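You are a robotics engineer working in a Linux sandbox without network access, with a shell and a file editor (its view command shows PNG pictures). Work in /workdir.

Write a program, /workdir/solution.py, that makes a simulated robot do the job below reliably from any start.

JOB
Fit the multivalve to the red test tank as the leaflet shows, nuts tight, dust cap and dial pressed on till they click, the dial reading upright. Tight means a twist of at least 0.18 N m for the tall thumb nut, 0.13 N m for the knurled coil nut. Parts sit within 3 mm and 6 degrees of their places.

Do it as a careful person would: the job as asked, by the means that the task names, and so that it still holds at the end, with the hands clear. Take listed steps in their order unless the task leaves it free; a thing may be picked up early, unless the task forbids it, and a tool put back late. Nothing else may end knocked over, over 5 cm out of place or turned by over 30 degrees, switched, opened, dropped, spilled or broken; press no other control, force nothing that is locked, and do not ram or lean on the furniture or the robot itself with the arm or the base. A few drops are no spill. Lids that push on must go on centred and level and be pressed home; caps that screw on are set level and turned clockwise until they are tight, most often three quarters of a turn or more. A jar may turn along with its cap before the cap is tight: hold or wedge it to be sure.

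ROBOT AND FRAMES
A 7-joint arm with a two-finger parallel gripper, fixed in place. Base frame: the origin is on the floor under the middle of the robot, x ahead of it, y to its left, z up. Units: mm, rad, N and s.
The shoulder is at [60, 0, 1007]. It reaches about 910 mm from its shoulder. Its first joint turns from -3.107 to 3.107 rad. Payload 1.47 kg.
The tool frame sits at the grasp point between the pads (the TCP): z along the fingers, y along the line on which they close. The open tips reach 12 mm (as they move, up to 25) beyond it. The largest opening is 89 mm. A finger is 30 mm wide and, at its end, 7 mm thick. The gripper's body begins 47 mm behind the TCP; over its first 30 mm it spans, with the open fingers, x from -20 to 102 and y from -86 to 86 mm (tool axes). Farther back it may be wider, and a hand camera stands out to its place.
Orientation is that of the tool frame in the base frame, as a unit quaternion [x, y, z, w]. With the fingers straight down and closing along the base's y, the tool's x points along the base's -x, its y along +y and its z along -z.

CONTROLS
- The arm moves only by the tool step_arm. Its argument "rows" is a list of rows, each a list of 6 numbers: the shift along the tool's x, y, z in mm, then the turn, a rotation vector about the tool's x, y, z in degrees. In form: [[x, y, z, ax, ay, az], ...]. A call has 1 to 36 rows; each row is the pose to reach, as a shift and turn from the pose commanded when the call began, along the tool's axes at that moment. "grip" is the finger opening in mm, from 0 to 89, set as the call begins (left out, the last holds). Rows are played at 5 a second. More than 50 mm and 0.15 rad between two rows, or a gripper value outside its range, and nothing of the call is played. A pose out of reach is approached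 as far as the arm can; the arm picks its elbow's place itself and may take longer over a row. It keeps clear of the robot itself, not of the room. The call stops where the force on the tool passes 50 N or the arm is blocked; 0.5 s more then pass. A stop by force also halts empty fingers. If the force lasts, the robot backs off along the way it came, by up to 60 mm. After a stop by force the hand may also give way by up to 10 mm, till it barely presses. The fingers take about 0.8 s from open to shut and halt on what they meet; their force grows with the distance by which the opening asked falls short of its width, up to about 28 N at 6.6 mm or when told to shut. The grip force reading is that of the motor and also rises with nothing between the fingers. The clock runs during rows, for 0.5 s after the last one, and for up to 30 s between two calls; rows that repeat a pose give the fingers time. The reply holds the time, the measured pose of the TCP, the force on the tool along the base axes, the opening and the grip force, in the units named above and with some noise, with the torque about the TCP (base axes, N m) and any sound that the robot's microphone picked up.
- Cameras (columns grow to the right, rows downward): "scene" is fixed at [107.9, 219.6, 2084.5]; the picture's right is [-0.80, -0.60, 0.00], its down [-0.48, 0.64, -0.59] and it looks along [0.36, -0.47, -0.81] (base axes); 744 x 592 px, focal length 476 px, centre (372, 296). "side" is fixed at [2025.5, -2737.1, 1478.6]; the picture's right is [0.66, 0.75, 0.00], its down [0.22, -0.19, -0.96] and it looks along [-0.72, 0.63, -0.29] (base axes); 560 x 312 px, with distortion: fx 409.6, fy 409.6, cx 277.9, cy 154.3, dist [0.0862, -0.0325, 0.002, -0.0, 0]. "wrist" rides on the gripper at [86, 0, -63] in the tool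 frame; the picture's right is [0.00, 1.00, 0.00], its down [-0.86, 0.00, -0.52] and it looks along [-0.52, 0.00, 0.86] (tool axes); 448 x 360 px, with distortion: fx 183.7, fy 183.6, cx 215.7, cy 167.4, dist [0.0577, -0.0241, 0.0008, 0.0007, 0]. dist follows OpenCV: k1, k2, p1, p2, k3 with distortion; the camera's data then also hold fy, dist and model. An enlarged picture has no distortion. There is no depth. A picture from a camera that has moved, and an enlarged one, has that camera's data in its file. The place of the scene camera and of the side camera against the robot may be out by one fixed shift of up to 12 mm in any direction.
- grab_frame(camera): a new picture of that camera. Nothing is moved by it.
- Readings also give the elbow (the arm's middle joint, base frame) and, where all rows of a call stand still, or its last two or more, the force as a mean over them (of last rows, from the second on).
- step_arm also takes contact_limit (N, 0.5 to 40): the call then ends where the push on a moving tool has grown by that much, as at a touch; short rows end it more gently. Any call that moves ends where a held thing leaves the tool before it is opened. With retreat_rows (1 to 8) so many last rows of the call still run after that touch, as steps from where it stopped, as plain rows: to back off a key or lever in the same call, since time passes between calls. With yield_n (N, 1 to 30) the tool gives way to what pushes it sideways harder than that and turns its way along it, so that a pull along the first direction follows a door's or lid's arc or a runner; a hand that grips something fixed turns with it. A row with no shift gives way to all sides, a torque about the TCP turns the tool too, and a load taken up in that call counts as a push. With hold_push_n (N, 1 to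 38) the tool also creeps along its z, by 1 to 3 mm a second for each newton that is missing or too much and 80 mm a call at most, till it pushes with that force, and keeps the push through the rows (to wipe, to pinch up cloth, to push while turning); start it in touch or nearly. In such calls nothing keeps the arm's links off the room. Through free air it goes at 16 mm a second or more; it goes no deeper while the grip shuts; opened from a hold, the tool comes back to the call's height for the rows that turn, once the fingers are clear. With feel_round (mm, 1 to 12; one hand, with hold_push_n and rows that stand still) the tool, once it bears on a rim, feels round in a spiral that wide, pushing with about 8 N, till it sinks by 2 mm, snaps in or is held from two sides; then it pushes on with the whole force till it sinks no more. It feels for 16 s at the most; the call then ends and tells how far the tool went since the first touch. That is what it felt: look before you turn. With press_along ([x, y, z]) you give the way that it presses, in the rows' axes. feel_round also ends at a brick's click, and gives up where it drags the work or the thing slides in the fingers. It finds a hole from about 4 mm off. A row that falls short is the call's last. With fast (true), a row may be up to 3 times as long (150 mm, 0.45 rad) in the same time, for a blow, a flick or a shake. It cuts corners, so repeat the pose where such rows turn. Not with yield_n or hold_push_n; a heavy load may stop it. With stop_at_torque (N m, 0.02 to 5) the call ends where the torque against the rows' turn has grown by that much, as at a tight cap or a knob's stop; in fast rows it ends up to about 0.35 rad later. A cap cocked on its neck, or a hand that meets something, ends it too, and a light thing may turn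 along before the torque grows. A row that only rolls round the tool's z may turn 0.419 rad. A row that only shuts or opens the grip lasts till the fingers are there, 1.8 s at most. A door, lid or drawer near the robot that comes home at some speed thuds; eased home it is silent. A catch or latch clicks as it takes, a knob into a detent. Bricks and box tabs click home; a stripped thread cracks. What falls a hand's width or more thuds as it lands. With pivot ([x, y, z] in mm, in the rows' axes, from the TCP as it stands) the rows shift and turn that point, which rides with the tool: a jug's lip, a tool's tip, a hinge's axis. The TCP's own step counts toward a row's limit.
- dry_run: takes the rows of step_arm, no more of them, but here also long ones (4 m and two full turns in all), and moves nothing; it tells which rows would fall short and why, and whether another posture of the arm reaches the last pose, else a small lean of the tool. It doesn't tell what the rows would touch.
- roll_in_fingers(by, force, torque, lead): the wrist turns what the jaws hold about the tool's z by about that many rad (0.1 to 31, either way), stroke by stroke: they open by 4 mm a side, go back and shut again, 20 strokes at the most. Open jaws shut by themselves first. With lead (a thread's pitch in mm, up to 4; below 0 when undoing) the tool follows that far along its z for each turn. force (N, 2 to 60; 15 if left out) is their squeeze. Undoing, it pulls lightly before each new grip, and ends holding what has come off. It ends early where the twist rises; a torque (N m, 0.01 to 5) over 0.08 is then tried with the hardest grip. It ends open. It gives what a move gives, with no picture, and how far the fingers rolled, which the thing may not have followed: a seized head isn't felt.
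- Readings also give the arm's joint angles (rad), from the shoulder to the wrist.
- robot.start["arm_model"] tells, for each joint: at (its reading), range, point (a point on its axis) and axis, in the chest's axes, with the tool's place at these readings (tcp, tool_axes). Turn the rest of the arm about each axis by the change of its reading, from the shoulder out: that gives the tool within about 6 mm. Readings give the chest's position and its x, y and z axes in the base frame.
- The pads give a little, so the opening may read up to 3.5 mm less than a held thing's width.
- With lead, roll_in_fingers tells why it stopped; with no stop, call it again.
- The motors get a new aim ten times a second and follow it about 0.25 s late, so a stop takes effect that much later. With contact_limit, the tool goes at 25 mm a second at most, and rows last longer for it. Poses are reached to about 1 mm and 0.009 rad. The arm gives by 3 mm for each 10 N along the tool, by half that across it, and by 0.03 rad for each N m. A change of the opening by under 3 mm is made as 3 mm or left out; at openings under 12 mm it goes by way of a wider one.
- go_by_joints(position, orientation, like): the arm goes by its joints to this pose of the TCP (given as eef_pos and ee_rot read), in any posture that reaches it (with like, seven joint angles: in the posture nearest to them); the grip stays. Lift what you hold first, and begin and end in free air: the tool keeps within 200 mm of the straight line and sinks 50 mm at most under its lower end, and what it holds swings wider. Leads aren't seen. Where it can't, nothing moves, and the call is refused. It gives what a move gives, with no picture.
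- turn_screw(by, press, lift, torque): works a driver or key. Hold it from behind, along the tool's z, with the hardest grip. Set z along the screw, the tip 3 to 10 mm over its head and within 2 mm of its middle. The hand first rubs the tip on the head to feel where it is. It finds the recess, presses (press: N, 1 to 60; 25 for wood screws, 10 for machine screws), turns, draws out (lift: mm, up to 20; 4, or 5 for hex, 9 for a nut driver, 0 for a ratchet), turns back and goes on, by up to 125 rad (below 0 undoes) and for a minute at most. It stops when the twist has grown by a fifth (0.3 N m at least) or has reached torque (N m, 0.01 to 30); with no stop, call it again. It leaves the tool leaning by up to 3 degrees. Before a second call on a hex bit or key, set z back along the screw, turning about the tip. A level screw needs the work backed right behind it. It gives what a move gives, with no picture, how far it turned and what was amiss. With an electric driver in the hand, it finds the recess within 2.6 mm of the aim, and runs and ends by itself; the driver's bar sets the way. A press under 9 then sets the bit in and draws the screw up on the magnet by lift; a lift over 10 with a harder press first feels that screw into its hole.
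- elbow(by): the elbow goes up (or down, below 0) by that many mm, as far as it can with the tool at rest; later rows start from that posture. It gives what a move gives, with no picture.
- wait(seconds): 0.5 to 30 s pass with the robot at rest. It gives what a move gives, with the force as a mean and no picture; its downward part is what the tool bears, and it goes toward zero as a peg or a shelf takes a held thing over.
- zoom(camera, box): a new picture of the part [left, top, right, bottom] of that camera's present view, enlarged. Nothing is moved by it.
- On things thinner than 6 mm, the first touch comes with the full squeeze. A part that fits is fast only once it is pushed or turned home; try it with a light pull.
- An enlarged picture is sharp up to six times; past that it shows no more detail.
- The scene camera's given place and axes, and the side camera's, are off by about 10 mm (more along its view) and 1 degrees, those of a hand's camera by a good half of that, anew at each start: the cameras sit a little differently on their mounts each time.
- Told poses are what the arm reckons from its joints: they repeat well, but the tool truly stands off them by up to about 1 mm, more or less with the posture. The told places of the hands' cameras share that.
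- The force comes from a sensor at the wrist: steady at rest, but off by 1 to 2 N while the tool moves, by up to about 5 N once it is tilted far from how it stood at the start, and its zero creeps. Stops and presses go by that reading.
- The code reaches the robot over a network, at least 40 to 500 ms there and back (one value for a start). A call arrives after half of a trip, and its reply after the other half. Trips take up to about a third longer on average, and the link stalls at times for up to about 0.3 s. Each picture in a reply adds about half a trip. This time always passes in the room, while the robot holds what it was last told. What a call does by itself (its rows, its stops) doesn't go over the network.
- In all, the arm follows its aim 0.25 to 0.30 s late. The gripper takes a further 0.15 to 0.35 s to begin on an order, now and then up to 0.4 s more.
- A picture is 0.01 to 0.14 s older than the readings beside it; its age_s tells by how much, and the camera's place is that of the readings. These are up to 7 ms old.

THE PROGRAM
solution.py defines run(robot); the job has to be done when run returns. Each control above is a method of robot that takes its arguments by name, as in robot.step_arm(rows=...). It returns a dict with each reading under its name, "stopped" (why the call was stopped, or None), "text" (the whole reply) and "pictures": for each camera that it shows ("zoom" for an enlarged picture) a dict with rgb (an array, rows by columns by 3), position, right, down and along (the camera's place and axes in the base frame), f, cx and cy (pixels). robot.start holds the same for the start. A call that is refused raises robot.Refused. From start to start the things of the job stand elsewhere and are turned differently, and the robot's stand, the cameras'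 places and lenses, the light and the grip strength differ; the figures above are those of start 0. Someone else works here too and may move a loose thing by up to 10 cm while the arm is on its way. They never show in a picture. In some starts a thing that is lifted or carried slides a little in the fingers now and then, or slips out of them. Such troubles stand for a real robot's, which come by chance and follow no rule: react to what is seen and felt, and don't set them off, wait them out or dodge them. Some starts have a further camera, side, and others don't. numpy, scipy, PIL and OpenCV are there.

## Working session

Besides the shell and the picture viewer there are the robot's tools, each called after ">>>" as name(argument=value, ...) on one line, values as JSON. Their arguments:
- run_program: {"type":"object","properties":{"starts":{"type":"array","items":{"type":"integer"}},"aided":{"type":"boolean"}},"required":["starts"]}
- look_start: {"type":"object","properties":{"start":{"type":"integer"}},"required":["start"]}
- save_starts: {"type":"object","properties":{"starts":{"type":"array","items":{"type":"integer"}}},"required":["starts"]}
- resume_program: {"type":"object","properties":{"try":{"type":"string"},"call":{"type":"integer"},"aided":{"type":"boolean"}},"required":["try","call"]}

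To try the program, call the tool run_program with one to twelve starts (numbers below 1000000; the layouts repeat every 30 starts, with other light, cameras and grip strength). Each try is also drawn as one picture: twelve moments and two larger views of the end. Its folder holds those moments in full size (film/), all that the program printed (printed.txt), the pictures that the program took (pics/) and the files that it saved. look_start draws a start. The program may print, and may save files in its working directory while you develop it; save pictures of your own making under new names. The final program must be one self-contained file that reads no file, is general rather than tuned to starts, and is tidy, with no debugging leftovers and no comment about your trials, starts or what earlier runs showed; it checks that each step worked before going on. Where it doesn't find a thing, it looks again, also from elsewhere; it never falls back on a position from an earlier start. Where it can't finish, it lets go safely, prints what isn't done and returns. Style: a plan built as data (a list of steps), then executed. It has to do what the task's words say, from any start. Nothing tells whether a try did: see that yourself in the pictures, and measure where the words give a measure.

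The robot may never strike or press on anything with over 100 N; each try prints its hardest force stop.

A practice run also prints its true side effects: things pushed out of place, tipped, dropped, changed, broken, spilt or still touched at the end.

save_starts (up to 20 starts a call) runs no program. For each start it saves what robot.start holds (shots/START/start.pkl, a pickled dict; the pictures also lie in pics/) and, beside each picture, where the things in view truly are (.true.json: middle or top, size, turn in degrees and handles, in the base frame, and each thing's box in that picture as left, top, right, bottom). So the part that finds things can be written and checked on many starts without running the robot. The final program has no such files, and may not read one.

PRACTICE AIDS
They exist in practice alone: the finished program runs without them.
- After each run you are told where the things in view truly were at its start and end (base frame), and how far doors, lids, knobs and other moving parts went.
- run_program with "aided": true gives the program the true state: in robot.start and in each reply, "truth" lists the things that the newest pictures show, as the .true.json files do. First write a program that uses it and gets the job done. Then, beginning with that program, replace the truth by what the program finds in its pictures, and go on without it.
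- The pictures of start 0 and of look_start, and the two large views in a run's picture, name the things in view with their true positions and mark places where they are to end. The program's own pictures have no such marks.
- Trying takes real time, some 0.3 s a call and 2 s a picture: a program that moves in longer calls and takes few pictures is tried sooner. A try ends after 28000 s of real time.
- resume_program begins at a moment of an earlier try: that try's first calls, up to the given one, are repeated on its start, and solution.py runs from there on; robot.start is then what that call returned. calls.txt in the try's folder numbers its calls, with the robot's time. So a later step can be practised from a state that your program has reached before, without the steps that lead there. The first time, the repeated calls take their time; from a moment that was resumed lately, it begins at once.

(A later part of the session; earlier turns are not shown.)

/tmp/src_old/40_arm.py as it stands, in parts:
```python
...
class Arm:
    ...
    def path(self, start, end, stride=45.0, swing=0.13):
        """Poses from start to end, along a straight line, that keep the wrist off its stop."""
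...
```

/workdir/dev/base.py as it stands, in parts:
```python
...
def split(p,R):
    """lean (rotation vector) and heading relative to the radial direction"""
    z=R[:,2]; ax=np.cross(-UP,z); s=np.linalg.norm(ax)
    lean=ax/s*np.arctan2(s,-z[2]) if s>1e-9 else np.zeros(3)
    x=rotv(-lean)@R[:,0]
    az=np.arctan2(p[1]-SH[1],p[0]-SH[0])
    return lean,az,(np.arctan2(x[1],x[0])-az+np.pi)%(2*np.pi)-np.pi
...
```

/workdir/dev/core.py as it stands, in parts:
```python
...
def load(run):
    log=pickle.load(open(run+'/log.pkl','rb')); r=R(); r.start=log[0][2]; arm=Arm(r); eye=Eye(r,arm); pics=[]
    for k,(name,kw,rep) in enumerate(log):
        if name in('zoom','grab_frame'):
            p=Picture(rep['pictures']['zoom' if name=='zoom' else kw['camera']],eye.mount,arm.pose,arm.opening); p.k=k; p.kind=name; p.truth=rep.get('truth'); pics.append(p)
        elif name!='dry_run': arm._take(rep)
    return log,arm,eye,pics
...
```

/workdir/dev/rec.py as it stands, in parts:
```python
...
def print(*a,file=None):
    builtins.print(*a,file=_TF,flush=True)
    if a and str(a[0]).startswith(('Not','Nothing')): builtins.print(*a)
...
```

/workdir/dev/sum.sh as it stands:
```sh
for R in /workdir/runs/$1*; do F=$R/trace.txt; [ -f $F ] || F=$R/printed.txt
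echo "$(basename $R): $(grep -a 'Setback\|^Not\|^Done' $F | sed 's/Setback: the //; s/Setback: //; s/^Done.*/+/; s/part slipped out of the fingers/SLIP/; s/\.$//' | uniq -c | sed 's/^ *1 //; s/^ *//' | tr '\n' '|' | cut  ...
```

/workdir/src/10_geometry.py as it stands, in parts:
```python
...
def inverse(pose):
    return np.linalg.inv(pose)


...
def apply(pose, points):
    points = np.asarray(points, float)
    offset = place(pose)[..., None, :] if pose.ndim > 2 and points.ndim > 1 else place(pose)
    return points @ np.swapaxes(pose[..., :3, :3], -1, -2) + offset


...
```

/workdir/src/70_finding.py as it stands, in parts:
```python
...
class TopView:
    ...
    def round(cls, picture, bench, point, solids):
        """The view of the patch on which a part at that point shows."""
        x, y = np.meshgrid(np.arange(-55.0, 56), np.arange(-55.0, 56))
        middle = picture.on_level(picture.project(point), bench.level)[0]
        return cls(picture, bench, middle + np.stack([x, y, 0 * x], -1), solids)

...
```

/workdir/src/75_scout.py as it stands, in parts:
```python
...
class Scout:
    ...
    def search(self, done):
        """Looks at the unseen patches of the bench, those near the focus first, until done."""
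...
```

>>> run_program(starts=[127,128,130,134,138,150,151,152,155,156,159,161], aided=true)

```text
start 127: the program ran to its end; ended at 1299 s after 454 calls; force stops 0; side effects: none; picture: runs/043_start127/film.png
truly, at the start (base frame, mm): seal ring middle [585.0, 370.0, 753.0], turned 0.0 degrees; multivalve middle [654.0, 530.0, 799.0], turned 0.0 degrees; valve coil middle [541.0, 538.0, 754.0], turned -171.0 degrees; tall thumb nut middle [447.0, 591.0, 753.0], turned -1.0 degrees; tall thumb nut middle [305.0, 419.0, 753.0], turned -22.0 degrees; dust cap middle [243.0, 356.0, 748.0], turned -147.0 degrees; level dial middle [300.0, 488.0, 748.0], turned 7.0 degrees; knurled coil nut middle [252.0, 458.0, 747.0], turned 91.0 degrees
truly, at the end (base frame, mm): seal ring middle [441.0, 490.0, 812.0], turned 1.0 degrees; multivalve middle [444.0, 489.0, 810.0], turned 0.0 degrees; valve coil middle [461.0, 508.0, 841.0], turned 0.0 degrees; tall thumb nut middle [378.0, 490.0, 838.0], turned 39.0 degrees; tall thumb nut middle [510.0, 490.0, 838.0], turned -22.0 degrees; dust cap middle [458.0, 466.0, 840.0], turned 154.0 degrees; level dial middle [423.0, 489.0, 844.0], turned -1.0 degrees; knurled coil nut middle [461.0, 506.0, 862.0], turned -100.0 degrees; multivalve leaflet middle [547.0, 786.0, 873.0], turned 5.0 degrees

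start 128: the program ran to its end; ended at 1207 s after 499 calls; force stops 0; side effects: none; picture: runs/043_start128/film.png
truly, at the start (base frame, mm): seal ring middle [746.0, -152.0, 753.0], turned -45.0 degrees; multivalve middle [908.0, -88.0, 799.0], turned -45.0 degrees; valve coil middle [592.0, 187.0, 754.0], turned 26.0 degrees; tall thumb nut middle [602.0, 103.0, 753.0], turned 138.0 degrees; tall thumb nut middle [679.0, -173.0, 753.0], turned 42.0 degrees; dust cap middle [586.0, -55.0, 748.0], turned 163.0 degrees; level dial middle [657.0, 234.0, 748.0], turned -78.0 degrees; knurled coil nut middle [811.0, -123.0, 747.0], turned -10.0 degrees
truly, at the end (base frame, mm): multivalve middle [731.0, 32.0, 810.0], turned -45.0 degrees; valve coil middle [757.0, 34.0, 841.0], turned -44.0 degrees; tall thumb nut middle [778.0, -14.0, 838.0], turned -75.0 degrees; tall thumb nut middle [684.0, 79.0, 838.0], turned -178.0 degrees; dust cap middle [725.0, 6.0, 840.0], turned 133.0 degrees; level dial middle [716.0, 47.0, 844.0], turned -45.0 degrees; knurled coil nut middle [755.0, 32.0, 862.0], turned 134.0 degrees; multivalve leaflet middle [974.0, 236.0, 873.0], turned -62.0 degrees

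start 130: the program ran to its end; ended at 1108 s after 413 calls; force stops 0; side effects: none; picture: runs/043_start130/film.png
truly, at the start (base frame, mm): seal ring middle [425.0, 162.0, 753.0], turned -44.0 degrees; multivalve middle [590.0, 231.0, 799.0], turned -45.0 degrees; valve coil middle [228.0, 362.0, 754.0], turned -168.0 degrees; tall thumb nut middle [250.0, 435.0, 753.0], turned 175.0 degrees; tall thumb nut middle [549.0, 410.0, 753.0], turned -56.0 degrees; dust cap middle [369.0, 213.0, 748.0], turned -80.0 degrees; level dial middle [172.0, 420.0, 748.0], turned 39.0 degrees; knurled coil nut middle [349.0, 481.0, 747.0], turned 105.0 degrees; multivalve leaflet middle [623.0, 543.0, 873.0], turned -41.0 degrees
truly, at the end (base frame, mm): seal ring middle [410.0, 354.0, 812.0], turned -26.0 degrees; multivalve middle [413.0, 350.0, 810.0], turned -45.0 degrees; valve coil middle [438.0, 351.0, 841.0], turned -49.0 degrees; tall thumb nut middle [460.0, 304.0, 838.0], turned -99.0 degrees; tall thumb nut middle [366.0, 397.0, 838.0], turned 103.0 degrees; dust cap middle [406.0, 324.0, 840.0], turned -51.0 degrees; level dial middle [398.0, 365.0, 844.0], turned -44.0 degrees; knurled coil nut middle [437.0, 350.0, 862.0], turned -119.0 degrees; multivalve leaflet middle [623.0, 543.0, 873.0], turned -41.0 degrees

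start 134: the program ran to its end; ended at 1388 s after 550 calls; force stops 0; side effects: none; picture: runs/043_start134/film.png
truly, at the start (base frame, mm): seal ring middle [370.0, 265.0, 753.0], turned -90.0 degrees; multivalve middle [530.0, 196.0, 799.0], turned -90.0 degrees; valve coil middle [444.0, 546.0, 754.0], turned -167.0 degrees; tall thumb nut middle [538.0, 549.0, 753.0], turned 148.0 degrees; tall thumb nut middle [361.0, 404.0, 753.0], turned -97.0 degrees; dust cap middle [541.0, 298.0, 748.0], turned 85.0 degrees; level dial middle [632.0, 360.0, 748.0], turned -173.0 degrees; knurled coil nut middle [402.0, 643.0, 747.0], turned -4.0 degrees
truly, at the end (base frame, mm): seal ring middle [491.0, 410.0, 812.0], turned -90.0 degrees; multivalve middle [490.0, 405.0, 810.0], turned -90.0 degrees; valve coil middle [509.0, 388.0, 841.0], turned -93.0 degrees; tall thumb nut middle [490.0, 340.0, 838.0], turned -157.0 degrees; tall thumb nut middle [490.0, 472.0, 838.0], turned 40.0 degrees; dust cap middle [467.0, 391.0, 840.0], turned 99.0 degrees; level dial middle [490.0, 426.0, 844.0], turned -90.0 degrees; knurled coil nut middle [507.0, 388.0, 862.0], turned 168.0 degrees; multivalve leaflet middle [788.0, 393.0, 873.0], turned -89.0 degrees

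start 138: the program ran to its end; ended at 1122 s after 550 calls; force stops 0; side effects: mv nut on the floor; picture: runs/043_start138/film.png
truly, at the start (base frame, mm): seal ring middle [712.0, -255.0, 753.0], turned -48.0 degrees; multivalve middle [873.0, -194.0, 799.0], turned -45.0 degrees; valve coil middle [516.0, -41.0, 754.0], turned -120.0 degrees; tall thumb nut middle [718.0, 102.0, 753.0], turned -50.0 degrees; tall thumb nut middle [622.0, -249.0, 753.0], turned -161.0 degrees; dust cap middle [476.0, 27.0, 748.0], turned 87.0 degrees; level dial middle [577.0, 91.0, 748.0], turned 10.0 degrees; knurled coil nut middle [797.0, 27.0, 747.0], turned 48.0 degrees
truly, at the end (base frame, mm): seal ring middle [694.0, -72.0, 813.0], turned -46.0 degrees; multivalve middle [696.0, -73.0, 810.0], turned -44.0 degrees; valve coil middle [516.0, -41.0, 754.0], turned -120.0 degrees; tall thumb nut middle [649.0, -27.0, 838.0], turned -19.0 degrees; tall thumb nut middle [1055.0, -222.0, 17.0], turned 53.0 degrees; dust cap middle [476.0, 27.0, 748.0], turned 87.0 degrees; level dial middle [577.0, 91.0, 748.0], turned 10.0 degrees; knurled coil nut middle [797.0, 27.0, 747.0], turned 48.0 degrees; multivalve leaflet middle [926.0, 127.0, 873.0], turned -53.0 degrees
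Not done: second thumb nut tight, dust cap clicked on, dial clicked on upright, coil on its post, coil nut tight

start 150: the program ran to its end; ended at 1122 s after 462 calls; force stops 0; side effects: none; picture: runs/043_start150/film.png
truly, at the start (base frame, mm): seal ring middle [746.0, -152.0, 753.0], turned -45.0 degrees; multivalve middle [908.0, -88.0, 799.0], turned -45.0 degrees; valve coil middle [575.0, 217.0, 754.0], turned 79.0 degrees; tall thumb nut middle [773.0, -60.0, 753.0], turned 175.0 degrees; tall thumb nut middle [595.0, 118.0, 753.0], turned -162.0 degrees; dust cap middle [450.0, 61.0, 748.0], turned -84.0 degrees; level dial middle [644.0, 150.0, 748.0], turned 41.0 degrees; knurled coil nut middle [576.0, 6.0, 747.0], turned -159.0 degrees
truly, at the end (base frame, mm): multivalve middle [732.0, 32.0, 810.0], turned -45.0 degrees; valve coil middle [757.0, 34.0, 841.0], turned -43.0 degrees; tall thumb nut middle [684.0, 79.0, 838.0], turned -169.0 degrees; tall thumb nut middle [778.0, -14.0, 838.0], turned -71.0 degrees; dust cap middle [725.0, 6.0, 840.0], turned -128.0 degrees; level dial middle [717.0, 47.0, 844.0], turned -43.0 degrees; knurled coil nut middle [756.0, 32.0, 862.0], turned 141.0 degrees; multivalve leaflet middle [964.0, 112.0, 873.0], turned -38.0 degrees

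start 151: the program ran to its end; ended at 1223 s after 441 calls; force stops 0; side effects: none; picture: runs/043_start151/film.png
truly, at the start (base frame, mm): seal ring middle [677.0, -79.0, 753.0], turned -36.0 degrees; multivalve middle [837.0, -17.0, 799.0], turned -45.0 degrees; valve coil middle [570.0, 202.0, 754.0], turned -118.0 degrees; tall thumb nut middle [603.0, 264.0, 753.0], turned -180.0 degrees; tall thumb nut middle [571.0, -66.0, 753.0], turned 98.0 degrees; dust cap middle [785.0, -73.0, 748.0], turned 60.0 degrees; level dial middle [513.0, 48.0, 748.0], turned 108.0 degrees
truly, at the end (base frame, mm): seal ring middle [658.0, 106.0, 812.0], turned -76.0 degrees; multivalve middle [661.0, 103.0, 810.0], turned -45.0 degrees; valve coil middle [686.0, 104.0, 841.0], turned -46.0 degrees; tall thumb nut middle [707.0, 57.0, 838.0], turned -97.0 degrees; tall thumb nut middle [614.0, 150.0, 838.0], turned -143.0 degrees; dust cap middle [654.0, 77.0, 840.0], turned -27.0 degrees; level dial middle [646.0, 118.0, 844.0], turned -43.0 degrees; knurled coil nut middle [685.0, 103.0, 862.0], turned -82.0 degrees; multivalve leaflet middle [898.0, 255.0, 873.0], turned -41.0 degrees

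start 152: the program ran to its end; ended at 1717 s after 817 calls; force stops 0; side effects: none; picture: runs/043_start152/film.png
truly, at the start (base frame, mm): seal ring middle [537.0, 475.0, 753.0], turned -2.0 degrees; multivalve middle [604.0, 630.0, 799.0], turned 0.0 degrees; valve coil middle [258.0, 538.0, 754.0], turned -51.0 degrees; tall thumb nut middle [331.0, 698.0, 753.0], turned -165.0 degrees; tall thumb nut middle [392.0, 439.0, 753.0], turned -111.0 degrees; dust cap middle [183.0, 448.0, 748.0], turned 125.0 degrees; level dial middle [452.0, 488.0, 748.0], turned -5.0 degrees; knurled coil nut middle [491.0, 564.0, 747.0], turned 66.0 degrees
truly, at the end (base frame, mm): seal ring middle [390.0, 590.0, 812.0], turned -77.0 degrees; multivalve middle [394.0, 590.0, 810.0], turned 0.0 degrees; valve coil middle [411.0, 609.0, 841.0], turned 2.0 degrees; tall thumb nut middle [328.0, 590.0, 838.0], turned -82.0 degrees; tall thumb nut middle [460.0, 590.0, 838.0], turned -6.0 degrees; dust cap middle [408.0, 567.0, 840.0], turned 168.0 degrees; level dial middle [373.0, 590.0, 844.0], turned 1.0 degrees; knurled coil nut middle [411.0, 607.0, 862.0], turned -141.0 degrees; multivalve leaflet middle [353.0, 883.0, 873.0], turned -10.0 degrees

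start 155: the program ran to its end; ended at 1353 s after 492 calls; force stops 0; side effects: none; picture: runs/043_start155/film.png
truly, at the start (base frame, mm): seal ring middle [677.0, 23.0, 753.0], turned -4.0 degrees; multivalve middle [754.0, 180.0, 799.0], turned 0.0 degrees; valve coil middle [574.0, 287.0, 754.0], turned -11.0 degrees; tall thumb nut middle [389.0, 243.0, 753.0], turned -124.0 degrees; tall thumb nut middle [600.0, -27.0, 753.0], turned -109.0 degrees; dust cap middle [764.0, -3.0, 748.0], turned -132.0 degrees; level dial middle [462.0, 9.0, 748.0], turned 16.0 degrees; knurled coil nut middle [410.0, 76.0, 747.0], turned 1.0 degrees; multivalve leaflet middle [550.0, 448.0, 873.0], turned -2.0 degrees
truly, at the end (base frame, mm): seal ring middle [541.0, 139.0, 812.0], turned -1.0 degrees; multivalve middle [545.0, 140.0, 810.0], turned 0.0 degrees; valve coil middle [561.0, 159.0, 841.0], turned 0.0 degrees; tall thumb nut middle [610.0, 140.0, 838.0], turned 23.0 degrees; tall thumb nut middle [478.0, 140.0, 838.0], turned -97.0 degrees; dust cap middle [559.0, 117.0, 840.0], turned -146.0 degrees; level dial middle [524.0, 140.0, 844.0], turned 1.0 degrees; knurled coil nut middle [562.0, 157.0, 862.0], turned -117.0 degrees; multivalve leaflet middle [550.0, 448.0, 873.0], turned -2.0 degrees

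start 156: the program ran to its end; ended at 1112 s after 424 calls; force stops 0; side effects: none; picture: runs/043_start156/film.png
truly, at the start (base frame, mm): seal ring middle [708.0, -120.0, 753.0], turned -42.0 degrees; multivalve middle [873.0, -52.0, 799.0], turned -45.0 degrees; valve coil middle [442.0, 104.0, 754.0], turned -22.0 degrees; tall thumb nut middle [619.0, 209.0, 753.0], turned -180.0 degrees; tall thumb nut middle [529.0, 197.0, 753.0], turned 167.0 degrees; dust cap middle [553.0, 138.0, 748.0], turned 128.0 degrees; level dial middle [531.0, -24.0, 748.0], turned 119.0 degrees; knurled coil nut middle [464.0, 191.0, 747.0], turned -112.0 degrees
truly, at the end (base frame, mm): multivalve middle [696.0, 68.0, 810.0], turned -45.0 degrees; valve coil middle [722.0, 70.0, 841.0], turned -45.0 degrees; tall thumb nut middle [649.0, 115.0, 838.0], turned -20.0 degrees; tall thumb nut middle [742.0, 21.0, 838.0], turned -24.0 degrees; dust cap middle [690.0, 42.0, 840.0], turned 177.0 degrees; level dial middle [681.0, 83.0, 844.0], turned -43.0 degrees; knurled coil nut middle [720.0, 68.0, 862.0], turned 76.0 degrees; multivalve leaflet middle [922.0, 280.0, 873.0], turned -44.0 degrees

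start 159: the program ran to its end; ended at 1160 s after 457 calls; force stops 0; side effects: none; picture: runs/043_start159/film.png
truly, at the start (base frame, mm): seal ring middle [635.0, 170.0, 753.0], turned 0.0 degrees; multivalve middle [704.0, 330.0, 799.0], turned 0.0 degrees; valve coil middle [381.0, 166.0, 754.0], turned -69.0 degrees; tall thumb nut middle [273.0, 169.0, 753.0], turned 69.0 degrees; tall thumb nut middle [496.0, 131.0, 753.0], turned -1.0 degrees; level dial middle [545.0, 381.0, 750.0], turned 133.0 degrees; knurled coil nut middle [543.0, 159.0, 747.0], turned -156.0 degrees; multivalve leaflet middle [556.0, 575.0, 873.0], turned 10.0 degrees
truly, at the end (base frame, mm): multivalve middle [495.0, 290.0, 810.0], turned 0.0 degrees; valve coil middle [512.0, 310.0, 841.0], turned -1.0 degrees; tall thumb nut middle [560.0, 290.0, 838.0], turned -57.0 degrees; tall thumb nut middle [428.0, 290.0, 838.0], turned -139.0 degrees; dust cap middle [509.0, 267.0, 840.0], turned 5.0 degrees; level dial middle [474.0, 290.0, 844.0], turned 1.0 degrees; knurled coil nut middle [512.0, 307.0, 862.0], turned 116.0 degrees; multivalve leaflet middle [556.0, 575.0, 873.0], turned 10.0 degrees

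start 161: the program ran to its end; ended at 1117 s after 462 calls; force stops 0; side effects: none; picture: runs/043_start161/film.png
truly, at the start (base frame, mm): seal ring middle [485.0, 420.0, 753.0], turned 0.0 degrees; multivalve middle [554.0, 580.0, 799.0], turned 0.0 degrees; valve coil middle [162.0, 675.0, 754.0], turned -133.0 degrees; tall thumb nut middle [217.0, 566.0, 753.0], turned -176.0 degrees; tall thumb nut middle [157.0, 588.0, 753.0], turned -138.0 degrees; dust cap middle [187.0, 453.0, 748.0], turned -35.0 degrees; level dial middle [488.0, 487.0, 748.0], turned 9.0 degrees; knurled coil nut middle [176.0, 383.0, 747.0], turned -118.0 degrees
truly, at the end (base frame, mm): seal ring middle [341.0, 540.0, 812.0], turned 0.0 degrees; multivalve middle [344.0, 539.0, 810.0], turned 0.0 degrees; valve coil middle [362.0, 558.0, 841.0], turned 0.0 degrees; tall thumb nut middle [278.0, 540.0, 838.0], turned 8.0 degrees; tall thumb nut middle [410.0, 540.0, 838.0], turned -6.0 degrees; dust cap middle [358.0, 516.0, 840.0], turned 11.0 degrees; level dial middle [323.0, 540.0, 844.0], turned 0.0 degrees; knurled coil nut middle [361.0, 556.0, 862.0], turned 97.0 degrees; multivalve leaflet middle [299.0, 840.0, 873.0], turned -5.0 degrees
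```

```bash
cd /workdir && sh dev/sum.sh 043 | cut -c1-200 | head -120
```

```text
043_start127: thumb nut had to be pulled into the open|coil has turned in the fingers|+|arm did not get through: it fell short|6 +|SLIP|+| [454 t1298] end real 1695
043_start128: 7 +|SLIP|coil nut is no longer where it was seen|SLIP|+| [499 t1207] end real 1660
043_start130: 2 +|thumb nut is no longer where it was seen|6 +| [413 t1108] end real 1597
043_start134: 3 +|2 SLIP|3 +|coil does not sit right|2 +| [550 t1388] end real 1831
043_start138: 2 +|SLIP|+|thumb nut was not found|Not done: second thumb nut tight, dust cap clicked on, dial clicked on upright, coil on its post, coil nut tight| [550 t1122] end real 1647
043_start150: 7 +|coil nut has turned in the fingers|+| [462 t1122] end real 1548
043_start151: 3 +|thumb nut is no longer where it was seen|+|dust cap has turned in the fingers|4 +| [441 t1223] end real 1628
043_start152: coil nut is no longer where it was seen|+|SLIP|+|SLIP|thumb nut is no longer where it was seen|4 +|4 SLIP|coil has turned in the fingers|SLIP|+|SLIP|+| [817 t1716] end real 2109
043_start155: 3 +|2 SLIP|thumb nut is no longer where it was seen|5 +| [492 t1353] end real 1750
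043_start156: 8 +| [424 t1112] end real 1533
043_start159: 4 +|dust cap is no longer where it was seen|4 +| [457 t1160] end real 1575
043_start161: 6 +|2 SLIP|2 +| [462 t1117] end real 1561
```

View /workdir/runs/043_start138/film.png

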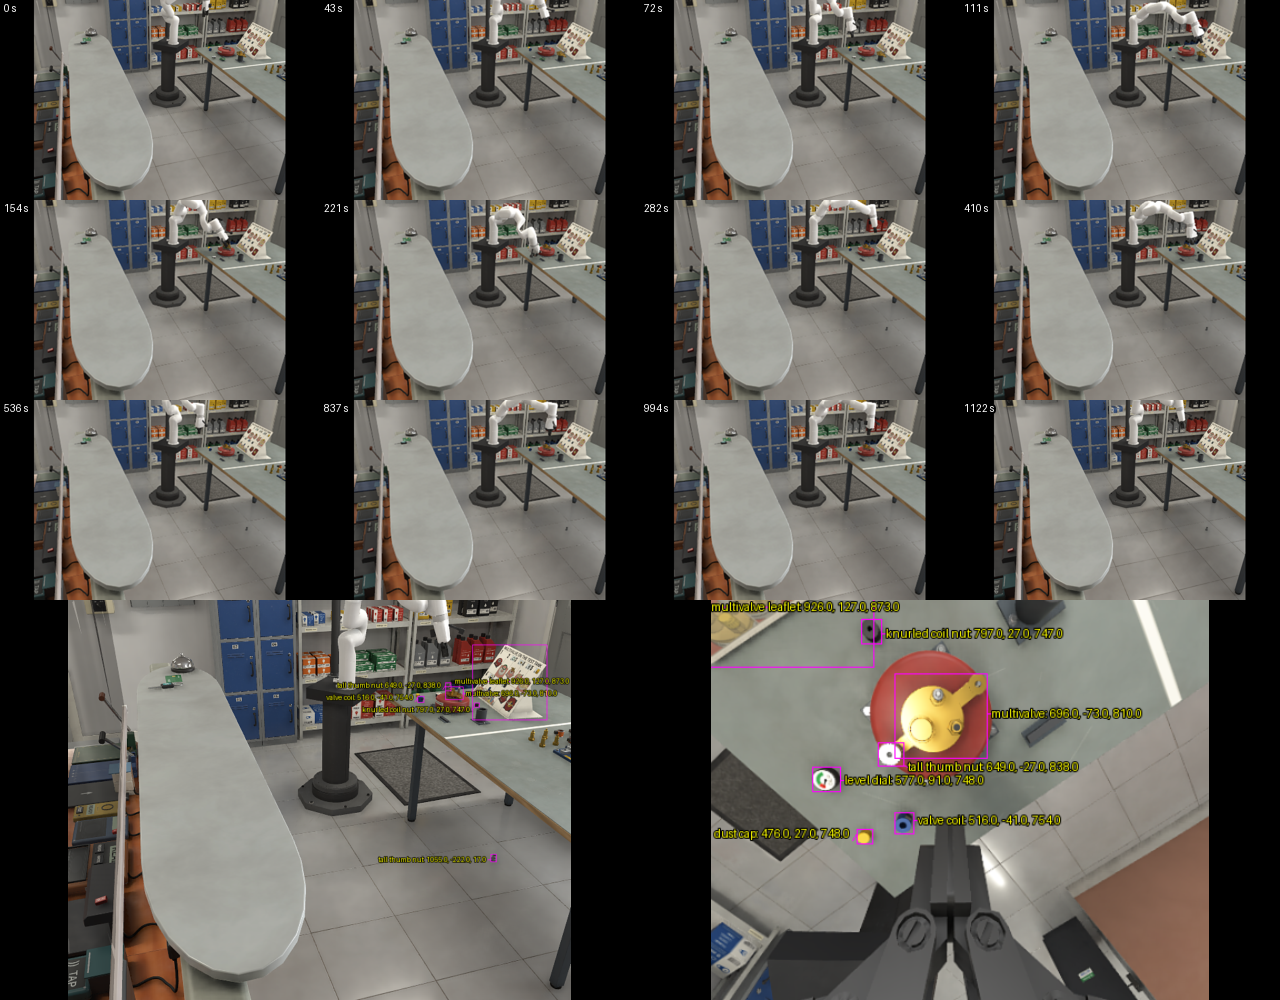

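```bash
cd /workdir && grep -n "left the tool\|slipped" runs/043_start138/trace.txt | head; cat dev/pr.sh; cat dev/slips.py | head -40; ls runs/043_start138 | head -30
```

```text
57:   !! 116 step_arm ['heard: thud', 'stopped in row 1: the held thing left the tool; the commanded pose is now the measured one']
58:Setback: the part slipped out of the fingers.
R=$(ls -d /workdir/runs/$1* | tail -1); F=$R/trace.txt; [ -f $F ] || F=$R/printed.txt
grep -av '!!.*stopped in row\|stops so far\|!!.*dry_run' $F | sed 's/"stopped in row.*"//; s/  */ /g; s/\[ /[/g' | cut -c1-${4:-200} | sed -n "${2:-1},${3:-60}p"
import sys,glob; sys.path.insert(0,'/workdir/dev')
from core import *
for run in sorted(sum([glob.glob('/workdir/runs/%s*'%a) for a in sys.argv[1:]],[])):
    try: log=pickle.load(open(run+'/log.pkl','rb'))
    except Exception: continue
    m=pickle.load(open(run+'/state0.pkl','rb')); T=inverse(m['tank'])
    for k,(n,kw,r) in enumerate(log):
        if n=='step_arm' and 'left the tool' in (r['stopped'] or ''):
            prev=next(x[2] for x in log[k-1::-1] if 'eef_pos' in x[2])
            nxt=next((x[2] for x in log[k+1:] if x[2].get('truth')),{})
            print(run[-10:],k,r['stopped'][:20],'rows',len(kw['rows']),'from',apply(T,prev['eef_pos']).round(),'at',apply(T,r['eef_pos']).round(),'dt %.1f'%(r['time']-prev['time']),'w',prev['opening'],[l for x in log[k:k+3] for l in x[2].get('text','').splitlines() if l.startswith('heard')])
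calls.txt
film
film.png
log.pkl
meta.pkl
pics
printed.txt
solution.py
state0.pkl
state1.pkl
state2.pkl
state3.pkl
trace.txt
```

```bash
cd /workdir && sed -n 45,62p runs/043_start138/trace.txt | cut -c1-220; python3 dev/slips.py 043 2>&1 | cut -c1-200
```

```text
[88 t182]   see [77, -176] [('thumb nut', 0, 1.87), ('thumb nut', 0, 1.87)]
[88 t182] take thumb nut [77, -176] lean 0 w25 -> ([33, -133], 0)
[93 t192]   reach_round q0.71 n288 [ 0.1  0.6 -1.5 -0.2 -0.  -0. ] TRUE-EST [0.4 0.1 0.5] tilt 90/90
[95 t195]   lower False left [-0.46 -0.07 -0.79] dF [0.3 0.4 0.1]
[97 t198]   took 25.6
[100 t203]   in hand [-0.81 -0.7  -0.87] [0.   0.66 0.09] q0.78 TRUE-EST [0.3 0.9 0.8] tilt 90/89
[102 t206]   lower True left [ 0.07 -0.39 10.17] dF [-0.1  0.1  0.9]
[104 t210]   let go [45, -145]
[104 t210] take thumb nut [45, -145] lean 38 w25 -> ([33, -145], 1)
[109 t214]   reach_round q0.65 n211 [-0.2  2.5 -3.1  0.6 -0.9  0. ] TRUE-EST [-1.  -2.1 -0.9] tilt 84/89
[111 t218]   lower False left [-0.2   0.05  0.11] dF [0.1 0.2 0. ]
[113 t221]   took 24.8
   !! 116 step_arm ['heard: thud', 'stopped in row 1: the held thing left the tool; the commanded pose is now the measured one']
Setback: the part slipped out of the fingers.
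   !! 117 step_arm ['heard: thud']
[121 t238] visit [42, -164] 250 True
[126 t244] visit [120, -74] 250 True
[131 t249] visit [94, -22] 250 True
3_start127 72 stopped in row 1: th rows 2 from [145. -37. -10.] at [144. -37. -10.] dt 1.7 w 31.2 []
3_start127 395 stopped in row 18: t rows 32 from [-189.  -32.  -34.] at [-59. 122.  44.] dt 4.9 w 21.8 []
3_start128 367 stopped in row 13: t rows 27 from [  33. -146.  -34.] at [ 75. -73.  37.] dt 3.5 w 22.6 []
3_start128 436 stopped in row 20: t rows 26 from [-161.  -40.  -31.] at [-174.  -34.  -15.] dt 4.6 w 22.2 []
3_start134 179 stopped in row 6: th rows 28 from [-149. -171.  -30.] at [-148. -168.  -14.] dt 2.1 w 24.8 []
3_start134 219 stopped in row 11: t rows 28 from [-136. -136.  -16.] at [  17. -127.    1.] dt 3.3 w 25.6 []
3_start138 116 stopped in row 1: th rows 2 from [  44. -161.  -13.] at [  43. -161.  -13.] dt 0.9 w 24.8 ['heard: thud', 'heard: thud']
3_start152 91 stopped in row 8: th rows 15 from [213.  43.  14.] at [213.  43.  53.] dt 2.3 w 79.2 []
3_start152 141 stopped in row 22: t rows 27 from [-59. 106. -29.] at [-107.  120.    4.] dt 5.5 w 34.7 []
3_start152 450 stopped in row 11: t rows 33 from [-128.  -60.  -20.] at [-126.   25.   30.] dt 3.2 w 32.0 []
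3_start152 501 stopped in row 19: t rows 19 from [-160.  -86.  -27.] at [-173.  -74.  -14.] dt 4.8 w 27.9 []
3_start152 526 stopped in row 15: t rows 35 from [-163.  -67.  -24.] at [-117.   35.   46.] dt 3.9 w 27.2 []
3_start152 558 stopped in row 8: th rows 21 from [-113.   43.  -29.] at [-158.   22.  -10.] dt 2.6 w 26.9 []
3_start152 688 stopped in row 7: th rows 28 from [-179. -120.  -20.] at [-168. -112.   -2.] dt 2.3 w 32.0 []
3_start152 764 stopped in row 10: t rows 29 from [  47. -144.  -35.] at [  62. -113.   36.] dt 3.1 w 22.8 []
3_start155 196 stopped in row 8: th rows 27 from [-140.  127.  -30.] at [-142.  126.    2.] dt 2.7 w 24.8 []
3_start155 219 stopped in row 13: t rows 29 from [-215.  142.  -30.] at [-207.  134.  -12.] dt 3.8 w 20.0 []
3_start161 347 stopped in row 21: t rows 35 from [-174.  125.  -26.] at [-40. 125.   6.] dt 5.1 w 26.9 []
3_start161 374 stopped in row 7: th rows 25 from [-59. 123. -25.] at [-59. 122.  44.] dt 2.3 w 27.2 []
```

```bash
cd /workdir && cat > /tmp/q.py <<'E'
import sys; sys.path.insert(0,'/workdir/dev')
from core import *
run='/workdir/runs/043_start138'
log=pickle.load(open(run+'/log.pkl','rb'))
m=pickle.load(open(run+'/state0.pkl','rb')); T=inverse(m['tank'])
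for k in range(109,120):
    n,kw,r=log[k]
    print(k,n,len(kw.get('rows',[])),kw.get('grip'),r.get('time'),apply(T,r['eef_pos']).round() if 'eef_pos' in r else '',r.get('opening'),r.get('finger_force'),r.get('contact_force'),[l for l in r.get('text','').splitlines() if l.startswith('heard')], [(t['name'],apply(T,t['middle']).round()) for t in r.get('truth',[]) if 'thumb' in t['name']] if isinstance(r.get('truth'),list) else '')
E
python3 /tmp/q.py | cut -c1-260; cat dev/core.py | head -60
```

```text
import glob,os
_src=''.join(open(f).read() for f in sorted(glob.glob('/workdir/src/*.py')))
exec(compile(_src,'core_src','exec'))
import pickle
from PIL import Image, ImageDraw
def tool_of(d):
    T=np.eye(4); T[:3,3]=d['tool'][0]; T[:3,:3]=d['tool'][1]; return T
def overlay(pic,items,others=(),zoom=1,spacing=1.5):
    im=cv2.resize(pic.rgb,None,fx=zoom,fy=zoom,interpolation=cv2.INTER_CUBIC).copy()
    for shape,pose in items:
        _,px,_=visible_edges(pic,shape,pose,others,spacing)
        for u,v in px: cv2.circle(im,(int(round((u+.5)*zoom-.5)),int(round((v+.5)*zoom-.5))),0 if zoom<2 else 1,(255,0,255),-1)
    return im
def sheet(ims,out,cols=4):
    h=max(i.shape[0] for i in ims); w=max(i.shape[1] for i in ims)
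    W=np.zeros((h*((len(ims)+cols-1)//cols),w*cols,3),np.uint8)
    for k,i in enumerate(ims): W[(k//cols)*h:(k//cols)*h+i.shape[0],(k%cols)*w:(k%cols)*w+i.shape[1]]=i
    Image.fromarray(W).save(out)
np.set_printoptions(precision=2,suppress=True,linewidth=160)
class R: pass
def load(run):
    log=pickle.load(open(run+'/log.pkl','rb')); r=R(); r.start=log[0][2]; arm=Arm(r); eye=Eye(r,arm); pics=[]
    for k,(name,kw,rep) in enumerate(log):
        if name in('zoom','grab_frame'):
            p=Picture(rep['pictures']['zoom' if name=='zoom' else kw['camera']],eye.mount,arm.pose,arm.opening); p.k=k; p.kind=name; p.truth=rep.get('truth'); pics.append(p)
        elif name!='dry_run': arm._take(rep)
    return log,arm,eye,pics
import json
def things_of(i): return json.load(open(f'/workdir/shots/{i}/pics/000_scene.true.json'))['things']
def true_tank(i):
    t=[o for o in things_of(i) if o['name']=='multivalve'][0]
    return shift(t['centre'][0],t['centre'][1],810)@turn(Z*t['yaw']*DEG)@shift(-213.5,-40,0)
NAME2SHAPE={'valve coil':COIL,'tall thumb nut':THUMB_NUT,'dust cap':DUST_CAP,'level dial':DIAL,'knurled coil nut':COIL_NUT}
def datasets():
    for run in sorted(glob.glob('/workdir/runs/02[67]_*')):
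        m=pickle.load(open(run+'/meta.pkl','rb'))
        if len(m['looks'])<10: continue
        log,arm,eye,pics=load(run); eye.mount[:]=m['mount']
        yield run.split('start')[1],m,arm,eye,{p.k:p for p in pics}
def true_pose(o,level):
    if o['tilt']>45: return shift(*o['centre'][:2],level+12.6)@turn(Z,o['yaw']*DEG+np.pi)@turn(Y,np.pi/2)@shift(0,0,-17.5)
    return shift(*o['centre'][:2],level)@turn(Z,o['yaw']*DEG)@shift(0,-2*(o['name']=='valve coil'),0)
NAME2KIND={'valve coil':MAGNET,'tall thumb nut':NUT,'dust cap':CAP,'level dial':GAUGE,'knurled coil nut':KNOB,'seal ring':SEAL,'multivalve':BODY}
def bench_of(m,arm):
    tank=m['tank']; bench=Bench(arm,tank)
    bench.add(VALVE, tank @ shift(210, 40, 0)); bench.add(VALVE_STAND, tank @ shift(210, 40, -70)); bench.add(RING_STAND, tank @ shift(145, -120, -70)); bench.add(LEAFLET,m['leaflet'])
    return bench
def restore(name,index=0):
    run=sorted(glob.glob('/workdir/runs/'+name+'*'))[0]
    log,arm,eye,pics=load(run); st=pickle.load(open(run+'/state%d.pkl'%index,'rb')); eye.mount[:]=st['mount']
    bench=Bench(arm,st['tank']); kinds={k.name:k for k in SMALL_KINDS+(BODY,HOLDER)}
    bench.things=[Thing(globals()[n],p,kinds.get(k)) for n,p,k in st['things']]; arm.aim=st['aim']
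    return log,arm,eye,{p.k:p for p in pics},bench
def light(name,index=0):
    run=sorted(glob.glob('/workdir/runs/'+name+'*'))[0]
    st=pickle.load(open(run+'/state%d.pkl'%index,'rb')); r=R(); r.start=st['first']; arm=Arm(r); eye=Eye(r,arm); eye.mount[:]=st['mount']
    bench=Bench(arm,st['tank']); kinds={k.name:k for k in SMALL_KINDS+(BODY,HOLDER)}
    bench.things=[Thing(globals()[n],p,kinds.get(k)) for n,p,k in st['things']]; arm.aim=st['aim']
    return arm,eye,bench,stTraceback (most recent call last):
  File "/tmp/q.py", line 8, in <module>
    print(k,n,len(kw.get('rows',[])),kw.get('grip'),r.get('time'),apply(T,r['eef_pos']).round() if 'eef_pos' in r else '',r.get('opening'),r.get('finger_force'),r.get('contact_force'),[l for l in r.get('text','').splitlines() if l.startswith('heard')], [(t['name'],apply(T,t['middle']).round()) for t in r.get('truth',[]) if 'thumb' in t['name']] if isinstance(r.get('truth'),list) else '')
                                                                                                                                                                                                                                                                                 ~^^^^^^^^^^
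KeyError: 'middle'
```

```bash
cd /workdir && sed -i "s/t\['middle'\]/t['centre']/" /tmp/q.py && python3 /tmp/q.py | cut -c1-260
```

```text
109 zoom 0 None None  None None None [] [('tall thumb nut', array([-105.,  139.,  -57.])), ('tall thumb nut', array([  46., -144.,  -58.]))]
110 step_arm 2 None 215.4 [  58. -155.   -8.] 41.2 0.1 [0.1, -0.2, 0.0] [] [('tall thumb nut', array([-105.,  139.,  -57.])), ('tall thumb nut', array([  46., -144.,  -58.]))]
111 step_arm 9 None 217.9 [  58. -155.  -37.] 41.2 0.1 [0.2, 0.0, 0.0] [] [('tall thumb nut', array([-105.,  139.,  -57.])), ('tall thumb nut', array([  46., -144.,  -58.]))]
112 step_arm 2 0.0 219.7 [  58. -155.  -37.] 24.8 28.0 [0.3, -0.1, -0.1] [] [('tall thumb nut', array([-105.,  139.,  -57.])), ('tall thumb nut', array([  46., -143.,  -58.]))]
113 step_arm 3 None 221.0 [  58. -155.  -29.] 24.8 27.7 [0.3, -0.1, -0.5] [] [('tall thumb nut', array([-105.,  139.,  -57.])), ('tall thumb nut', array([  46., -143.,  -50.]))]
114 dry_run 27 None None  None None None [] [('tall thumb nut', array([-105.,  139.,  -57.])), ('tall thumb nut', array([  46., -143.,  -50.]))]
115 step_arm 26 None 227.1 [  44. -161.  -13.] 24.8 0.0 [-0.1, -0.1, 0.1] [] [('tall thumb nut', array([-105.,  139.,  -57.])), ('tall thumb nut', array([  45., -178.,  -51.]))]
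116 step_arm 2 None 228.0 [  43. -161.  -13.] 0.0 15.4 [0.2, 0.1, -0.1] ['heard: thud'] [('tall thumb nut', array([-105.,  139.,  -57.])), ('tall thumb nut', array([ 138., -184., -672.]))]
117 step_arm 2 0.0 229.1 [  43. -161.  -13.] 0.0 14.9 [0.5, -0.2, -0.2] ['heard: thud'] [('tall thumb nut', array([-105.,  139.,  -57.])), ('tall thumb nut', array([ 365.,  150., -792.]))]
118 step_arm 7 None 231.1 [  43. -161.   35.] 0.0 14.9 [0.1, -0.1, -0.3] [] [('tall thumb nut', array([-105.,  139.,  -57.])), ('tall thumb nut', array([ 362.,  149., -793.]))]
119 step_arm 2 0.0 232.2 [  43. -161.   34.] 0.0 15.2 [0.2, 0.1, -0.3] [] [('tall thumb nut', array([-105.,  139.,  -57.])), ('tall thumb nut', array([ 362.,  149., -793.]))]
```

```bash
cd /workdir && sh dev/pr.sh 043_start130 1 400 190 | tail -42
```

```text
[362 t888] fault q0.83 n237 [0.6 -0.9 0.9 0.9 0. 0. ] TRUE-EST [-0.9 -0.4 -0.9] tilt 0/0 yaw -3
[362 t888] plug q0.63 n41 -0.9999999999999994
Done: coil on its post.
[362 t888] ===== coil nut tight real 1205
[365 t893] visit [-133, 48] 170 True
[367 t893] see [-133, 48] [('coil nut', 1, 1.86), ('coil nut', 1, 1.85)]
[367 t893] take coil nut [-134, 48] lean 0 w23 -> goal
[372 t902] reach_round q0.77 n151 [-0.4 -2.1 -0. -0. -0. -0. ] TRUE-EST [-1.5 0.2 -0.4] tilt 0/1
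[374 t905] lower False left [-0.52 -0.28 -0.13] dF [-0.1 -0.2 0.1]
[376 t908] took 22.0
[379 t914] in hand [-0.4 0.28 -0.39] [0.02 0.06 -0. ] q0.78 TRUE-EST [1. -0.4 0.3] tilt 1/1
[379 t914] base q0.82 n92 [0.14 0.46 -0.03 0.02 -0.01 -0.02]
[381 t916] trim [0.08 -0.1 -0.1 0.14 0. -0.04]
[382 t917] lower True left [-0.19 -2.55 7.28] dF [0.2 -1.1 -1.4]
[385 t921] holds False [-0.11 -0.09 -0.39]
 !! 386 step_arm ['the tool went since the first touch: [-0.9, -5.5, -1.1]']
[386 t938] call step_arm {'hold_push_n': 6, 'feel_round': 3} [437.2 349.6 887.2] [-0.75 -0.02 5.64]
[387 t940] call step_arm {'hold_push_n': 1} [437.2 349.6 887.2] [0.82 3.36 1.45]
[390 t944] holds True [2.54 6.01 -5.98]
[392 t948] let go [21, 17]
[393 t948] base q0.71 n245 [-0.02 0.36 -0.12 -0.02 0.01 0.1 ]
[393 t948] fault q0.83 n151 [-0.2 -1.2 3.4 0.2 0.2 -0. ] TRUE-EST [-0.3 -0.7 -0.2] tilt 0/0
[398 t950] reach_round q0.79 n150 [-0.1 -1.5 0. 0.1 0. -0. ] TRUE-EST [0.2 -0.1 0.4] tilt 0/1
[400 t954] lower False left [-0.15 0.29 -0.08] dF [0. 0.1 0.2]
[400 t954] trim [0.1 -0.32 0.08 0.09 -0.06 -0.1 ]
 !! 401 roll_in_fingers ['fingers rolled: 18.5', 'strokes: 7']
[401 t1015] call roll_in_fingers {'by': 20.0} [438.2 350.7 886.7] [-0.77 0.98 -0.08]
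 !! 402 roll_in_fingers ['fingers rolled: 15.708', 'strokes: 6']
[402 t1075] call roll_in_fingers {'by': 20.0} [438. 350.6 883.9] [-1.02 1.18 -0.14]
 !! 403 roll_in_fingers ['fingers rolled: 0.192', 'strokes: 2', 'stopped: the twist at the wrist rose to the torque asked for']
[403 t1096] call roll_in_fingers {'by': 20.0} the twist at the wrist rose to the torque asked for [438. 350.4 884.3] [-1.06 1.03 -0.16]
[406 t1100] twist 0.2300021406314863
[408 t1102] base q0.72 n245 [0. 0.42 -0.07 -0.03 0.02 0.1 ]
[408 t1102] fault q0.79 n150 [-0.2 -1.4 0.5 0.2 0.3 -0. ] TRUE-EST [-0.2 -0.5 -0.5] tilt 0/1
Done: coil nut tight.
[409 t1102] base q0.75 n202 [-0.02 0.4 -0.08 -0.02 0.01 0.01]
[409 t1102] fault q0.97 n137 [-0.4 -1.4 -0.3 0.7 -0.3 -0. ] TRUE-EST [0.3 -0.9 0.4] tilt 0/1 yaw 2
[410 t1102] base q0.74 n240 [0.04 0.39 -0.1 -0.03 0. 0.06]
[410 t1102] fault q0.89 n212 [0.2 -1.1 0.5 0.5 -0.3 -3.1] TRUE-EST [-0.9 -0.5 -0.5] tilt 0/1 yaw -0
[410 t1102] plug q0.79 n62 -3.116675308060852e-15
[413 t1108] visit [0, 0] 300 True
[413 t1108] end real 1597
```

```bash
cd /workdir && sh dev/pr.sh 043_start134 1 400 190 | tail -62 | head -50
```

```text
[458 t1111] see [130, 122] [('coil', 1, 2.32), ('coil', 0, 1.84)]
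[458 t1111] take coil [129, 122] lean 0 w28 -> goal
[463 t1120] reach_round q0.83 n285 [-0.1 0.4 0.1 -0.1 -0.1 0. ] TRUE-EST [-0.5 -1.4 -0.2] tilt 0/0 yaw -0
[465 t1124] lower False left [0.09 -0.03 -0.34] dF [0. -0.3 0.1]
[467 t1127] took 26.8
[470 t1133] in hand [0.68 -0.82 0.99] [-0.01 4.23 -0.09] q0.75 TRUE-EST [-1.1 1.7 2.6] tilt 3/5 yaw 0
[470 t1133] base q0.67 n279 [0.1 0.54 -0.2 0. -0.03 0.08]
[472 t1134] in hand [0.03 -0.44 0.04] [0.02 0.03 0.04] q0.72 TRUE-EST [-0.2 1.6 1.9] tilt 1/1 yaw 0
[472 t1134] base q0.67 n295 [0.03 0.78 -0.2 -0.02 -0.05 0.06]
[477 t1141] trim [-0.16 0.2 0.84 0.06 0.29 -0.18]
[478 t1143] lower True left [-0.2 0.29 19.51] dF [0.3 0.4 0.4]
[479 t1157] call step_arm {'hold_push_n': 6, 'feel_round': 3} stopped in row 3: it sank and bears again, or is held from t [521.1 384.6 865.5] [-0.45 0.26 5.05]
[480 t1159] call step_arm {'hold_push_n': 1} [521.1 384.6 865.8] [-0.34 -0.51 0.37]
[482 t1162] let go [21, 19]
[483 t1162] base q0.65 n248 [0.04 0.29 -0.27 -0.01 -0. 0.06]
[483 t1162] fault q0.77 n280 [0. -0.1 1.5 -0.6 -0.5 -0.1] TRUE-EST [-0.9 -1.1 -2.3] tilt 0/0 yaw -3
[483 t1162] plug q0.70 n66 -5.000000000000007
[485 t1166] visit [21, 17] 170 True
[486 t1166] base q0.61 n251 [0.14 0.2 -0.16 -0. -0.03 -0.59]
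[486 t1166] fault q0.89 n266 [0.1 0.3 1. -0.5 -0.4 -1.8] TRUE-EST [-0.9 -0.6 -2. ] tilt 0/0 yaw -0
[486 t1166] plug q0.78 n66 -1.6091334409191164e-16
Done: coil on its post.
[486 t1166] ===== coil nut tight real 1503
[489 t1175] visit [-234, -87] 170 True
[491 t1175] see [-234, -87] [('coil nut', 1, 1.87), ('coil nut', 1, 1.87)]
[491 t1175] take coil nut [-233, -90] lean 15 w23 -> ([-159, -121], 1)
[496 t1182] reach_round q0.77 n150 [-0.3 -0.6 -0. -0. -0.1 0. ] TRUE-EST [0.5 -0.3 -1.1] tilt 0/0
[498 t1186] lower False left [0.19 0.29 0.47] dF [-0.7 0.2 0. ]
[500 t1189] took 22.8
[503 t1191] in hand [-0.19 -0.05 -0.27] [0.02 0.08 0.01] q0.77 TRUE-EST [0.4 0.2 0.5] tilt 0/0
[505 t1195] lower True left [-0.28 0.43 8.99] dF [0.6 -0.1 0.4]
[507 t1199] let go [-159, -121]
[507 t1199] take coil nut [-159, -121] lean 0 w23 -> goal
[512 t1203] reach_round q0.78 n150 [0.3 0.2 0. 0. -0. 0. ] TRUE-EST [0.5 0.5 -1.2] tilt 0/0
[514 t1207] lower False left [0.12 -0.52 0.49] dF [0.3 -0.2 0.1]
[516 t1210] took 22.8
[519 t1218] in hand [-0.41 0.43 -0.49] [0.01 1.14 -0. ] q0.86 TRUE-EST [0.3 0.3 1. ] tilt 0/1
[519 t1218] base q0.72 n111 [-0.19 0.49 -0.1 -0. -0.01 -0.06]
[524 t1225] trim [0.21 0.57 0.1 0.16 -0.17 -0.11]
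[525 t1226] lower True left [-0.71 -0.09 7.83] dF [0.1 0. 0.3]
[528 t1231] holds True [-0.9 -0.62 -7.4 ]
[530 t1235] let go [22, 16]
[531 t1235] base q0.69 n123 [-0.18 0.73 -0.08 -0.02 0.02 0.09]
[531 t1235] fault q0.80 n150 [1.4 -1.5 2.3 0.2 -0.7 0. ] TRUE-EST [0.4 0.1 -0.1] tilt 0/1
[536 t1238] reach_round q0.81 n150 [0.7 -0.3 0. 0. -0.1 -0. ] TRUE-EST [0. -0.3 -0.7] tilt 0/0
[538 t1242] lower False left [0.08 -0.24 -0.23] dF [0. -0.2 0.3]
[538 t1242] trim [-0.17 0.19 0.23 -0.04 0.1 0.14]
 !! 539 roll_in_fingers ['fingers rolled: 18.85', 'strokes: 7']
[539 t1305] call roll_in_fingers {'by': 20.0} [506.6 388.2 888.1] [-0.16 -0.88 0.57]
 !! 540 roll_in_fingers ['fingers rolled: 14.853', 'strokes: 7', 'stopped: the twist at the wrist rose to the torque asked for']
```

```bash
cd /workdir && cat > /tmp/q.py <<'E'
import glob,re,numpy as np
first=[];visit=[];rev=[]
for f in sorted(glob.glob('/workdir/runs/0[34][0-9]_*/trace.txt')):
    if int(f.split('/')[-2][:3])<35: continue
    L=open(f,errors='ignore').read().splitlines()
    for i,l in enumerate(L):
        if ' plug q' in l and 'fault' in L[i-1] and 'yaw' in L[i-1]:
            e=float(l.split()[-1])-float(L[i-1].split()[-1]); n=int(re.search(r' n(\d+)',l).group(1))
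            (visit if 'visit' in L[i-3] else first if 'let go' in L[i-3] else rev).append((round(e),n))
for a in (first,visit,rev): print(len(a),np.std([x[0] for x in a]).round(2),a)
E
python3 /tmp/q.py
```

```text
40 23.62 [(-1, 41), (6, 40), (-1, 66), (-1, 66), (-1, 66), (-2, 66), (-1, 66), (-2, 66), (3, 41), (-1, 66), (-1, 66), (2, 41), (-1, 66), (-1, 25), (-1, 66), (1, 41), (16, 28), (-2, 43), (-1, 41), (2, 41), (-1, 66), (-2, 41), (8, 65), (2, 41), (-2, 66), (-1, 66), (-4, 66), (-2, 66), (-1, 66), (-1, 66), (2, 41), (-147, 66), (-2, 66), (-1, 41), (24, 33), (4, 42), (-1, 66), (-2, 66), (0, 66), (-1, 66)]
21 1.13 [(0, 61), (0, 41), (-1, 66), (1, 41), (-1, 41), (-1, 66), (-1, 42), (0, 66), (2, 65), (0, 28), (0, 62), (-1, 66), (0, 66), (-2, 36), (1, 35), (0, 66), (2, 66), (-2, 42), (-1, 41), (-2, 41), (-1, 66)]
38 37.13 [(-3, 66), (2, 23), (1, 30), (-9, 12), (1, 26), (-2, 66), (0, 31), (0, 14), (0, 41), (1, 30), (2, 35), (-2, 66), (0, 28), (153, 65), (1, 28), (1, 29), (-1, 66), (0, 66), (1, 66), (1, 32), (1, 18), (1, 21), (-3, 66), (47, 14), (1, 31), (0, 26), (-3, 13), (2, 18), (2, 24), (0, 62), (2, 66), (129, 41), (2, 20), (-1, 31), (41, 11), (121, 39), (2, 26), (0, 29)]
```

```bash
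cd /workdir && cat dev/build.py && python3 dev/build.py && awk 'length>120{print FILENAME":"FNR": "length}' src/*.py; cat > /tmp/unused.py <<'E'
import ast,re,collections
src=open('/workdir/solution.py').read(); tree=ast.parse(src)
uses=collections.Counter()
for n in ast.walk(tree):
    if isinstance(n,ast.Name) and isinstance(n.ctx,ast.Load): uses[n.id]+=1
    if isinstance(n,ast.Attribute) and isinstance(n.ctx,ast.Load): uses[n.attr]+=1
for n in ast.walk(tree):
    if isinstance(n,(ast.FunctionDef,ast.ClassDef)) and not uses[n.name] and not n.name.startswith('__'): print('unused def',n.name)
    if isinstance(n,ast.Name) and isinstance(n.ctx,ast.Store) and not uses[n.id] and n.id!='_': print('unused name',n.id,n.lineno)
    if isinstance(n,ast.Attribute) and isinstance(n.ctx,ast.Store) and not uses[n.attr]: print('unused attr',n.attr,n.lineno)
    if isinstance(n,(ast.Import,ast.ImportFrom)):
        for a in n.names:
            if not uses[(a.asname or a.name).split('.')[0]]: print('unused import',a.name)
    if isinstance(n,ast.FunctionDef):
        loads={m.id for m in ast.walk(n) if isinstance(m,ast.Name) and isinstance(m.ctx,ast.Load)}
        stores={m.id for m in ast.walk(n) if isinstance(m,ast.Name) and isinstance(m.ctx,ast.Store)}|{a.arg for a in n.args.args}
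        left=stores-loads-{'_','self'}
        if left: print('unused local',n.name,left)
E
python3 /tmp/unused.py; grep -n "open(\|pickle\|truth\|import os\|trial\|start [0-9]" solution.py
```

```text
import glob,sys
src=''.join(open(f).read() for f in sorted(glob.glob('/workdir/src/*.py')))
for f in sys.argv[1:]: src+='\n\n'+open(f).read()
open('/workdir/solution.py','w').write(src.rstrip('\n')+'\n')
src/20_shapes.py:117: 121
src/50_eye.py:63: 121
src/60_bench.py:123: 122
src/70_finding.py:7: 122
src/70_finding.py:215: 138
src/75_scout.py:51: 121
src/80_planner.py:63: 121
src/80_planner.py:83: 122
src/80_planner.py:250: 123
src/80_planner.py:252: 125
src/85_hand.py:116: 124
src/85_hand.py:144: 125
src/99_plan.py:162: 123
src/99_plan.py:236: 124
unused def run
unused local outline {'eye'}
915:        def poses(trial):
916:            return shift(trial[12:].reshape(-1, 3)) @ nudged(pose, trial[6:12])
918:        def errors(trial):
919:            return np.concatenate([match.errors(seen, nudged(match.picture.told, trial[:6]))
920:                                   for match, seen in zip(matches, poses(trial))])
```

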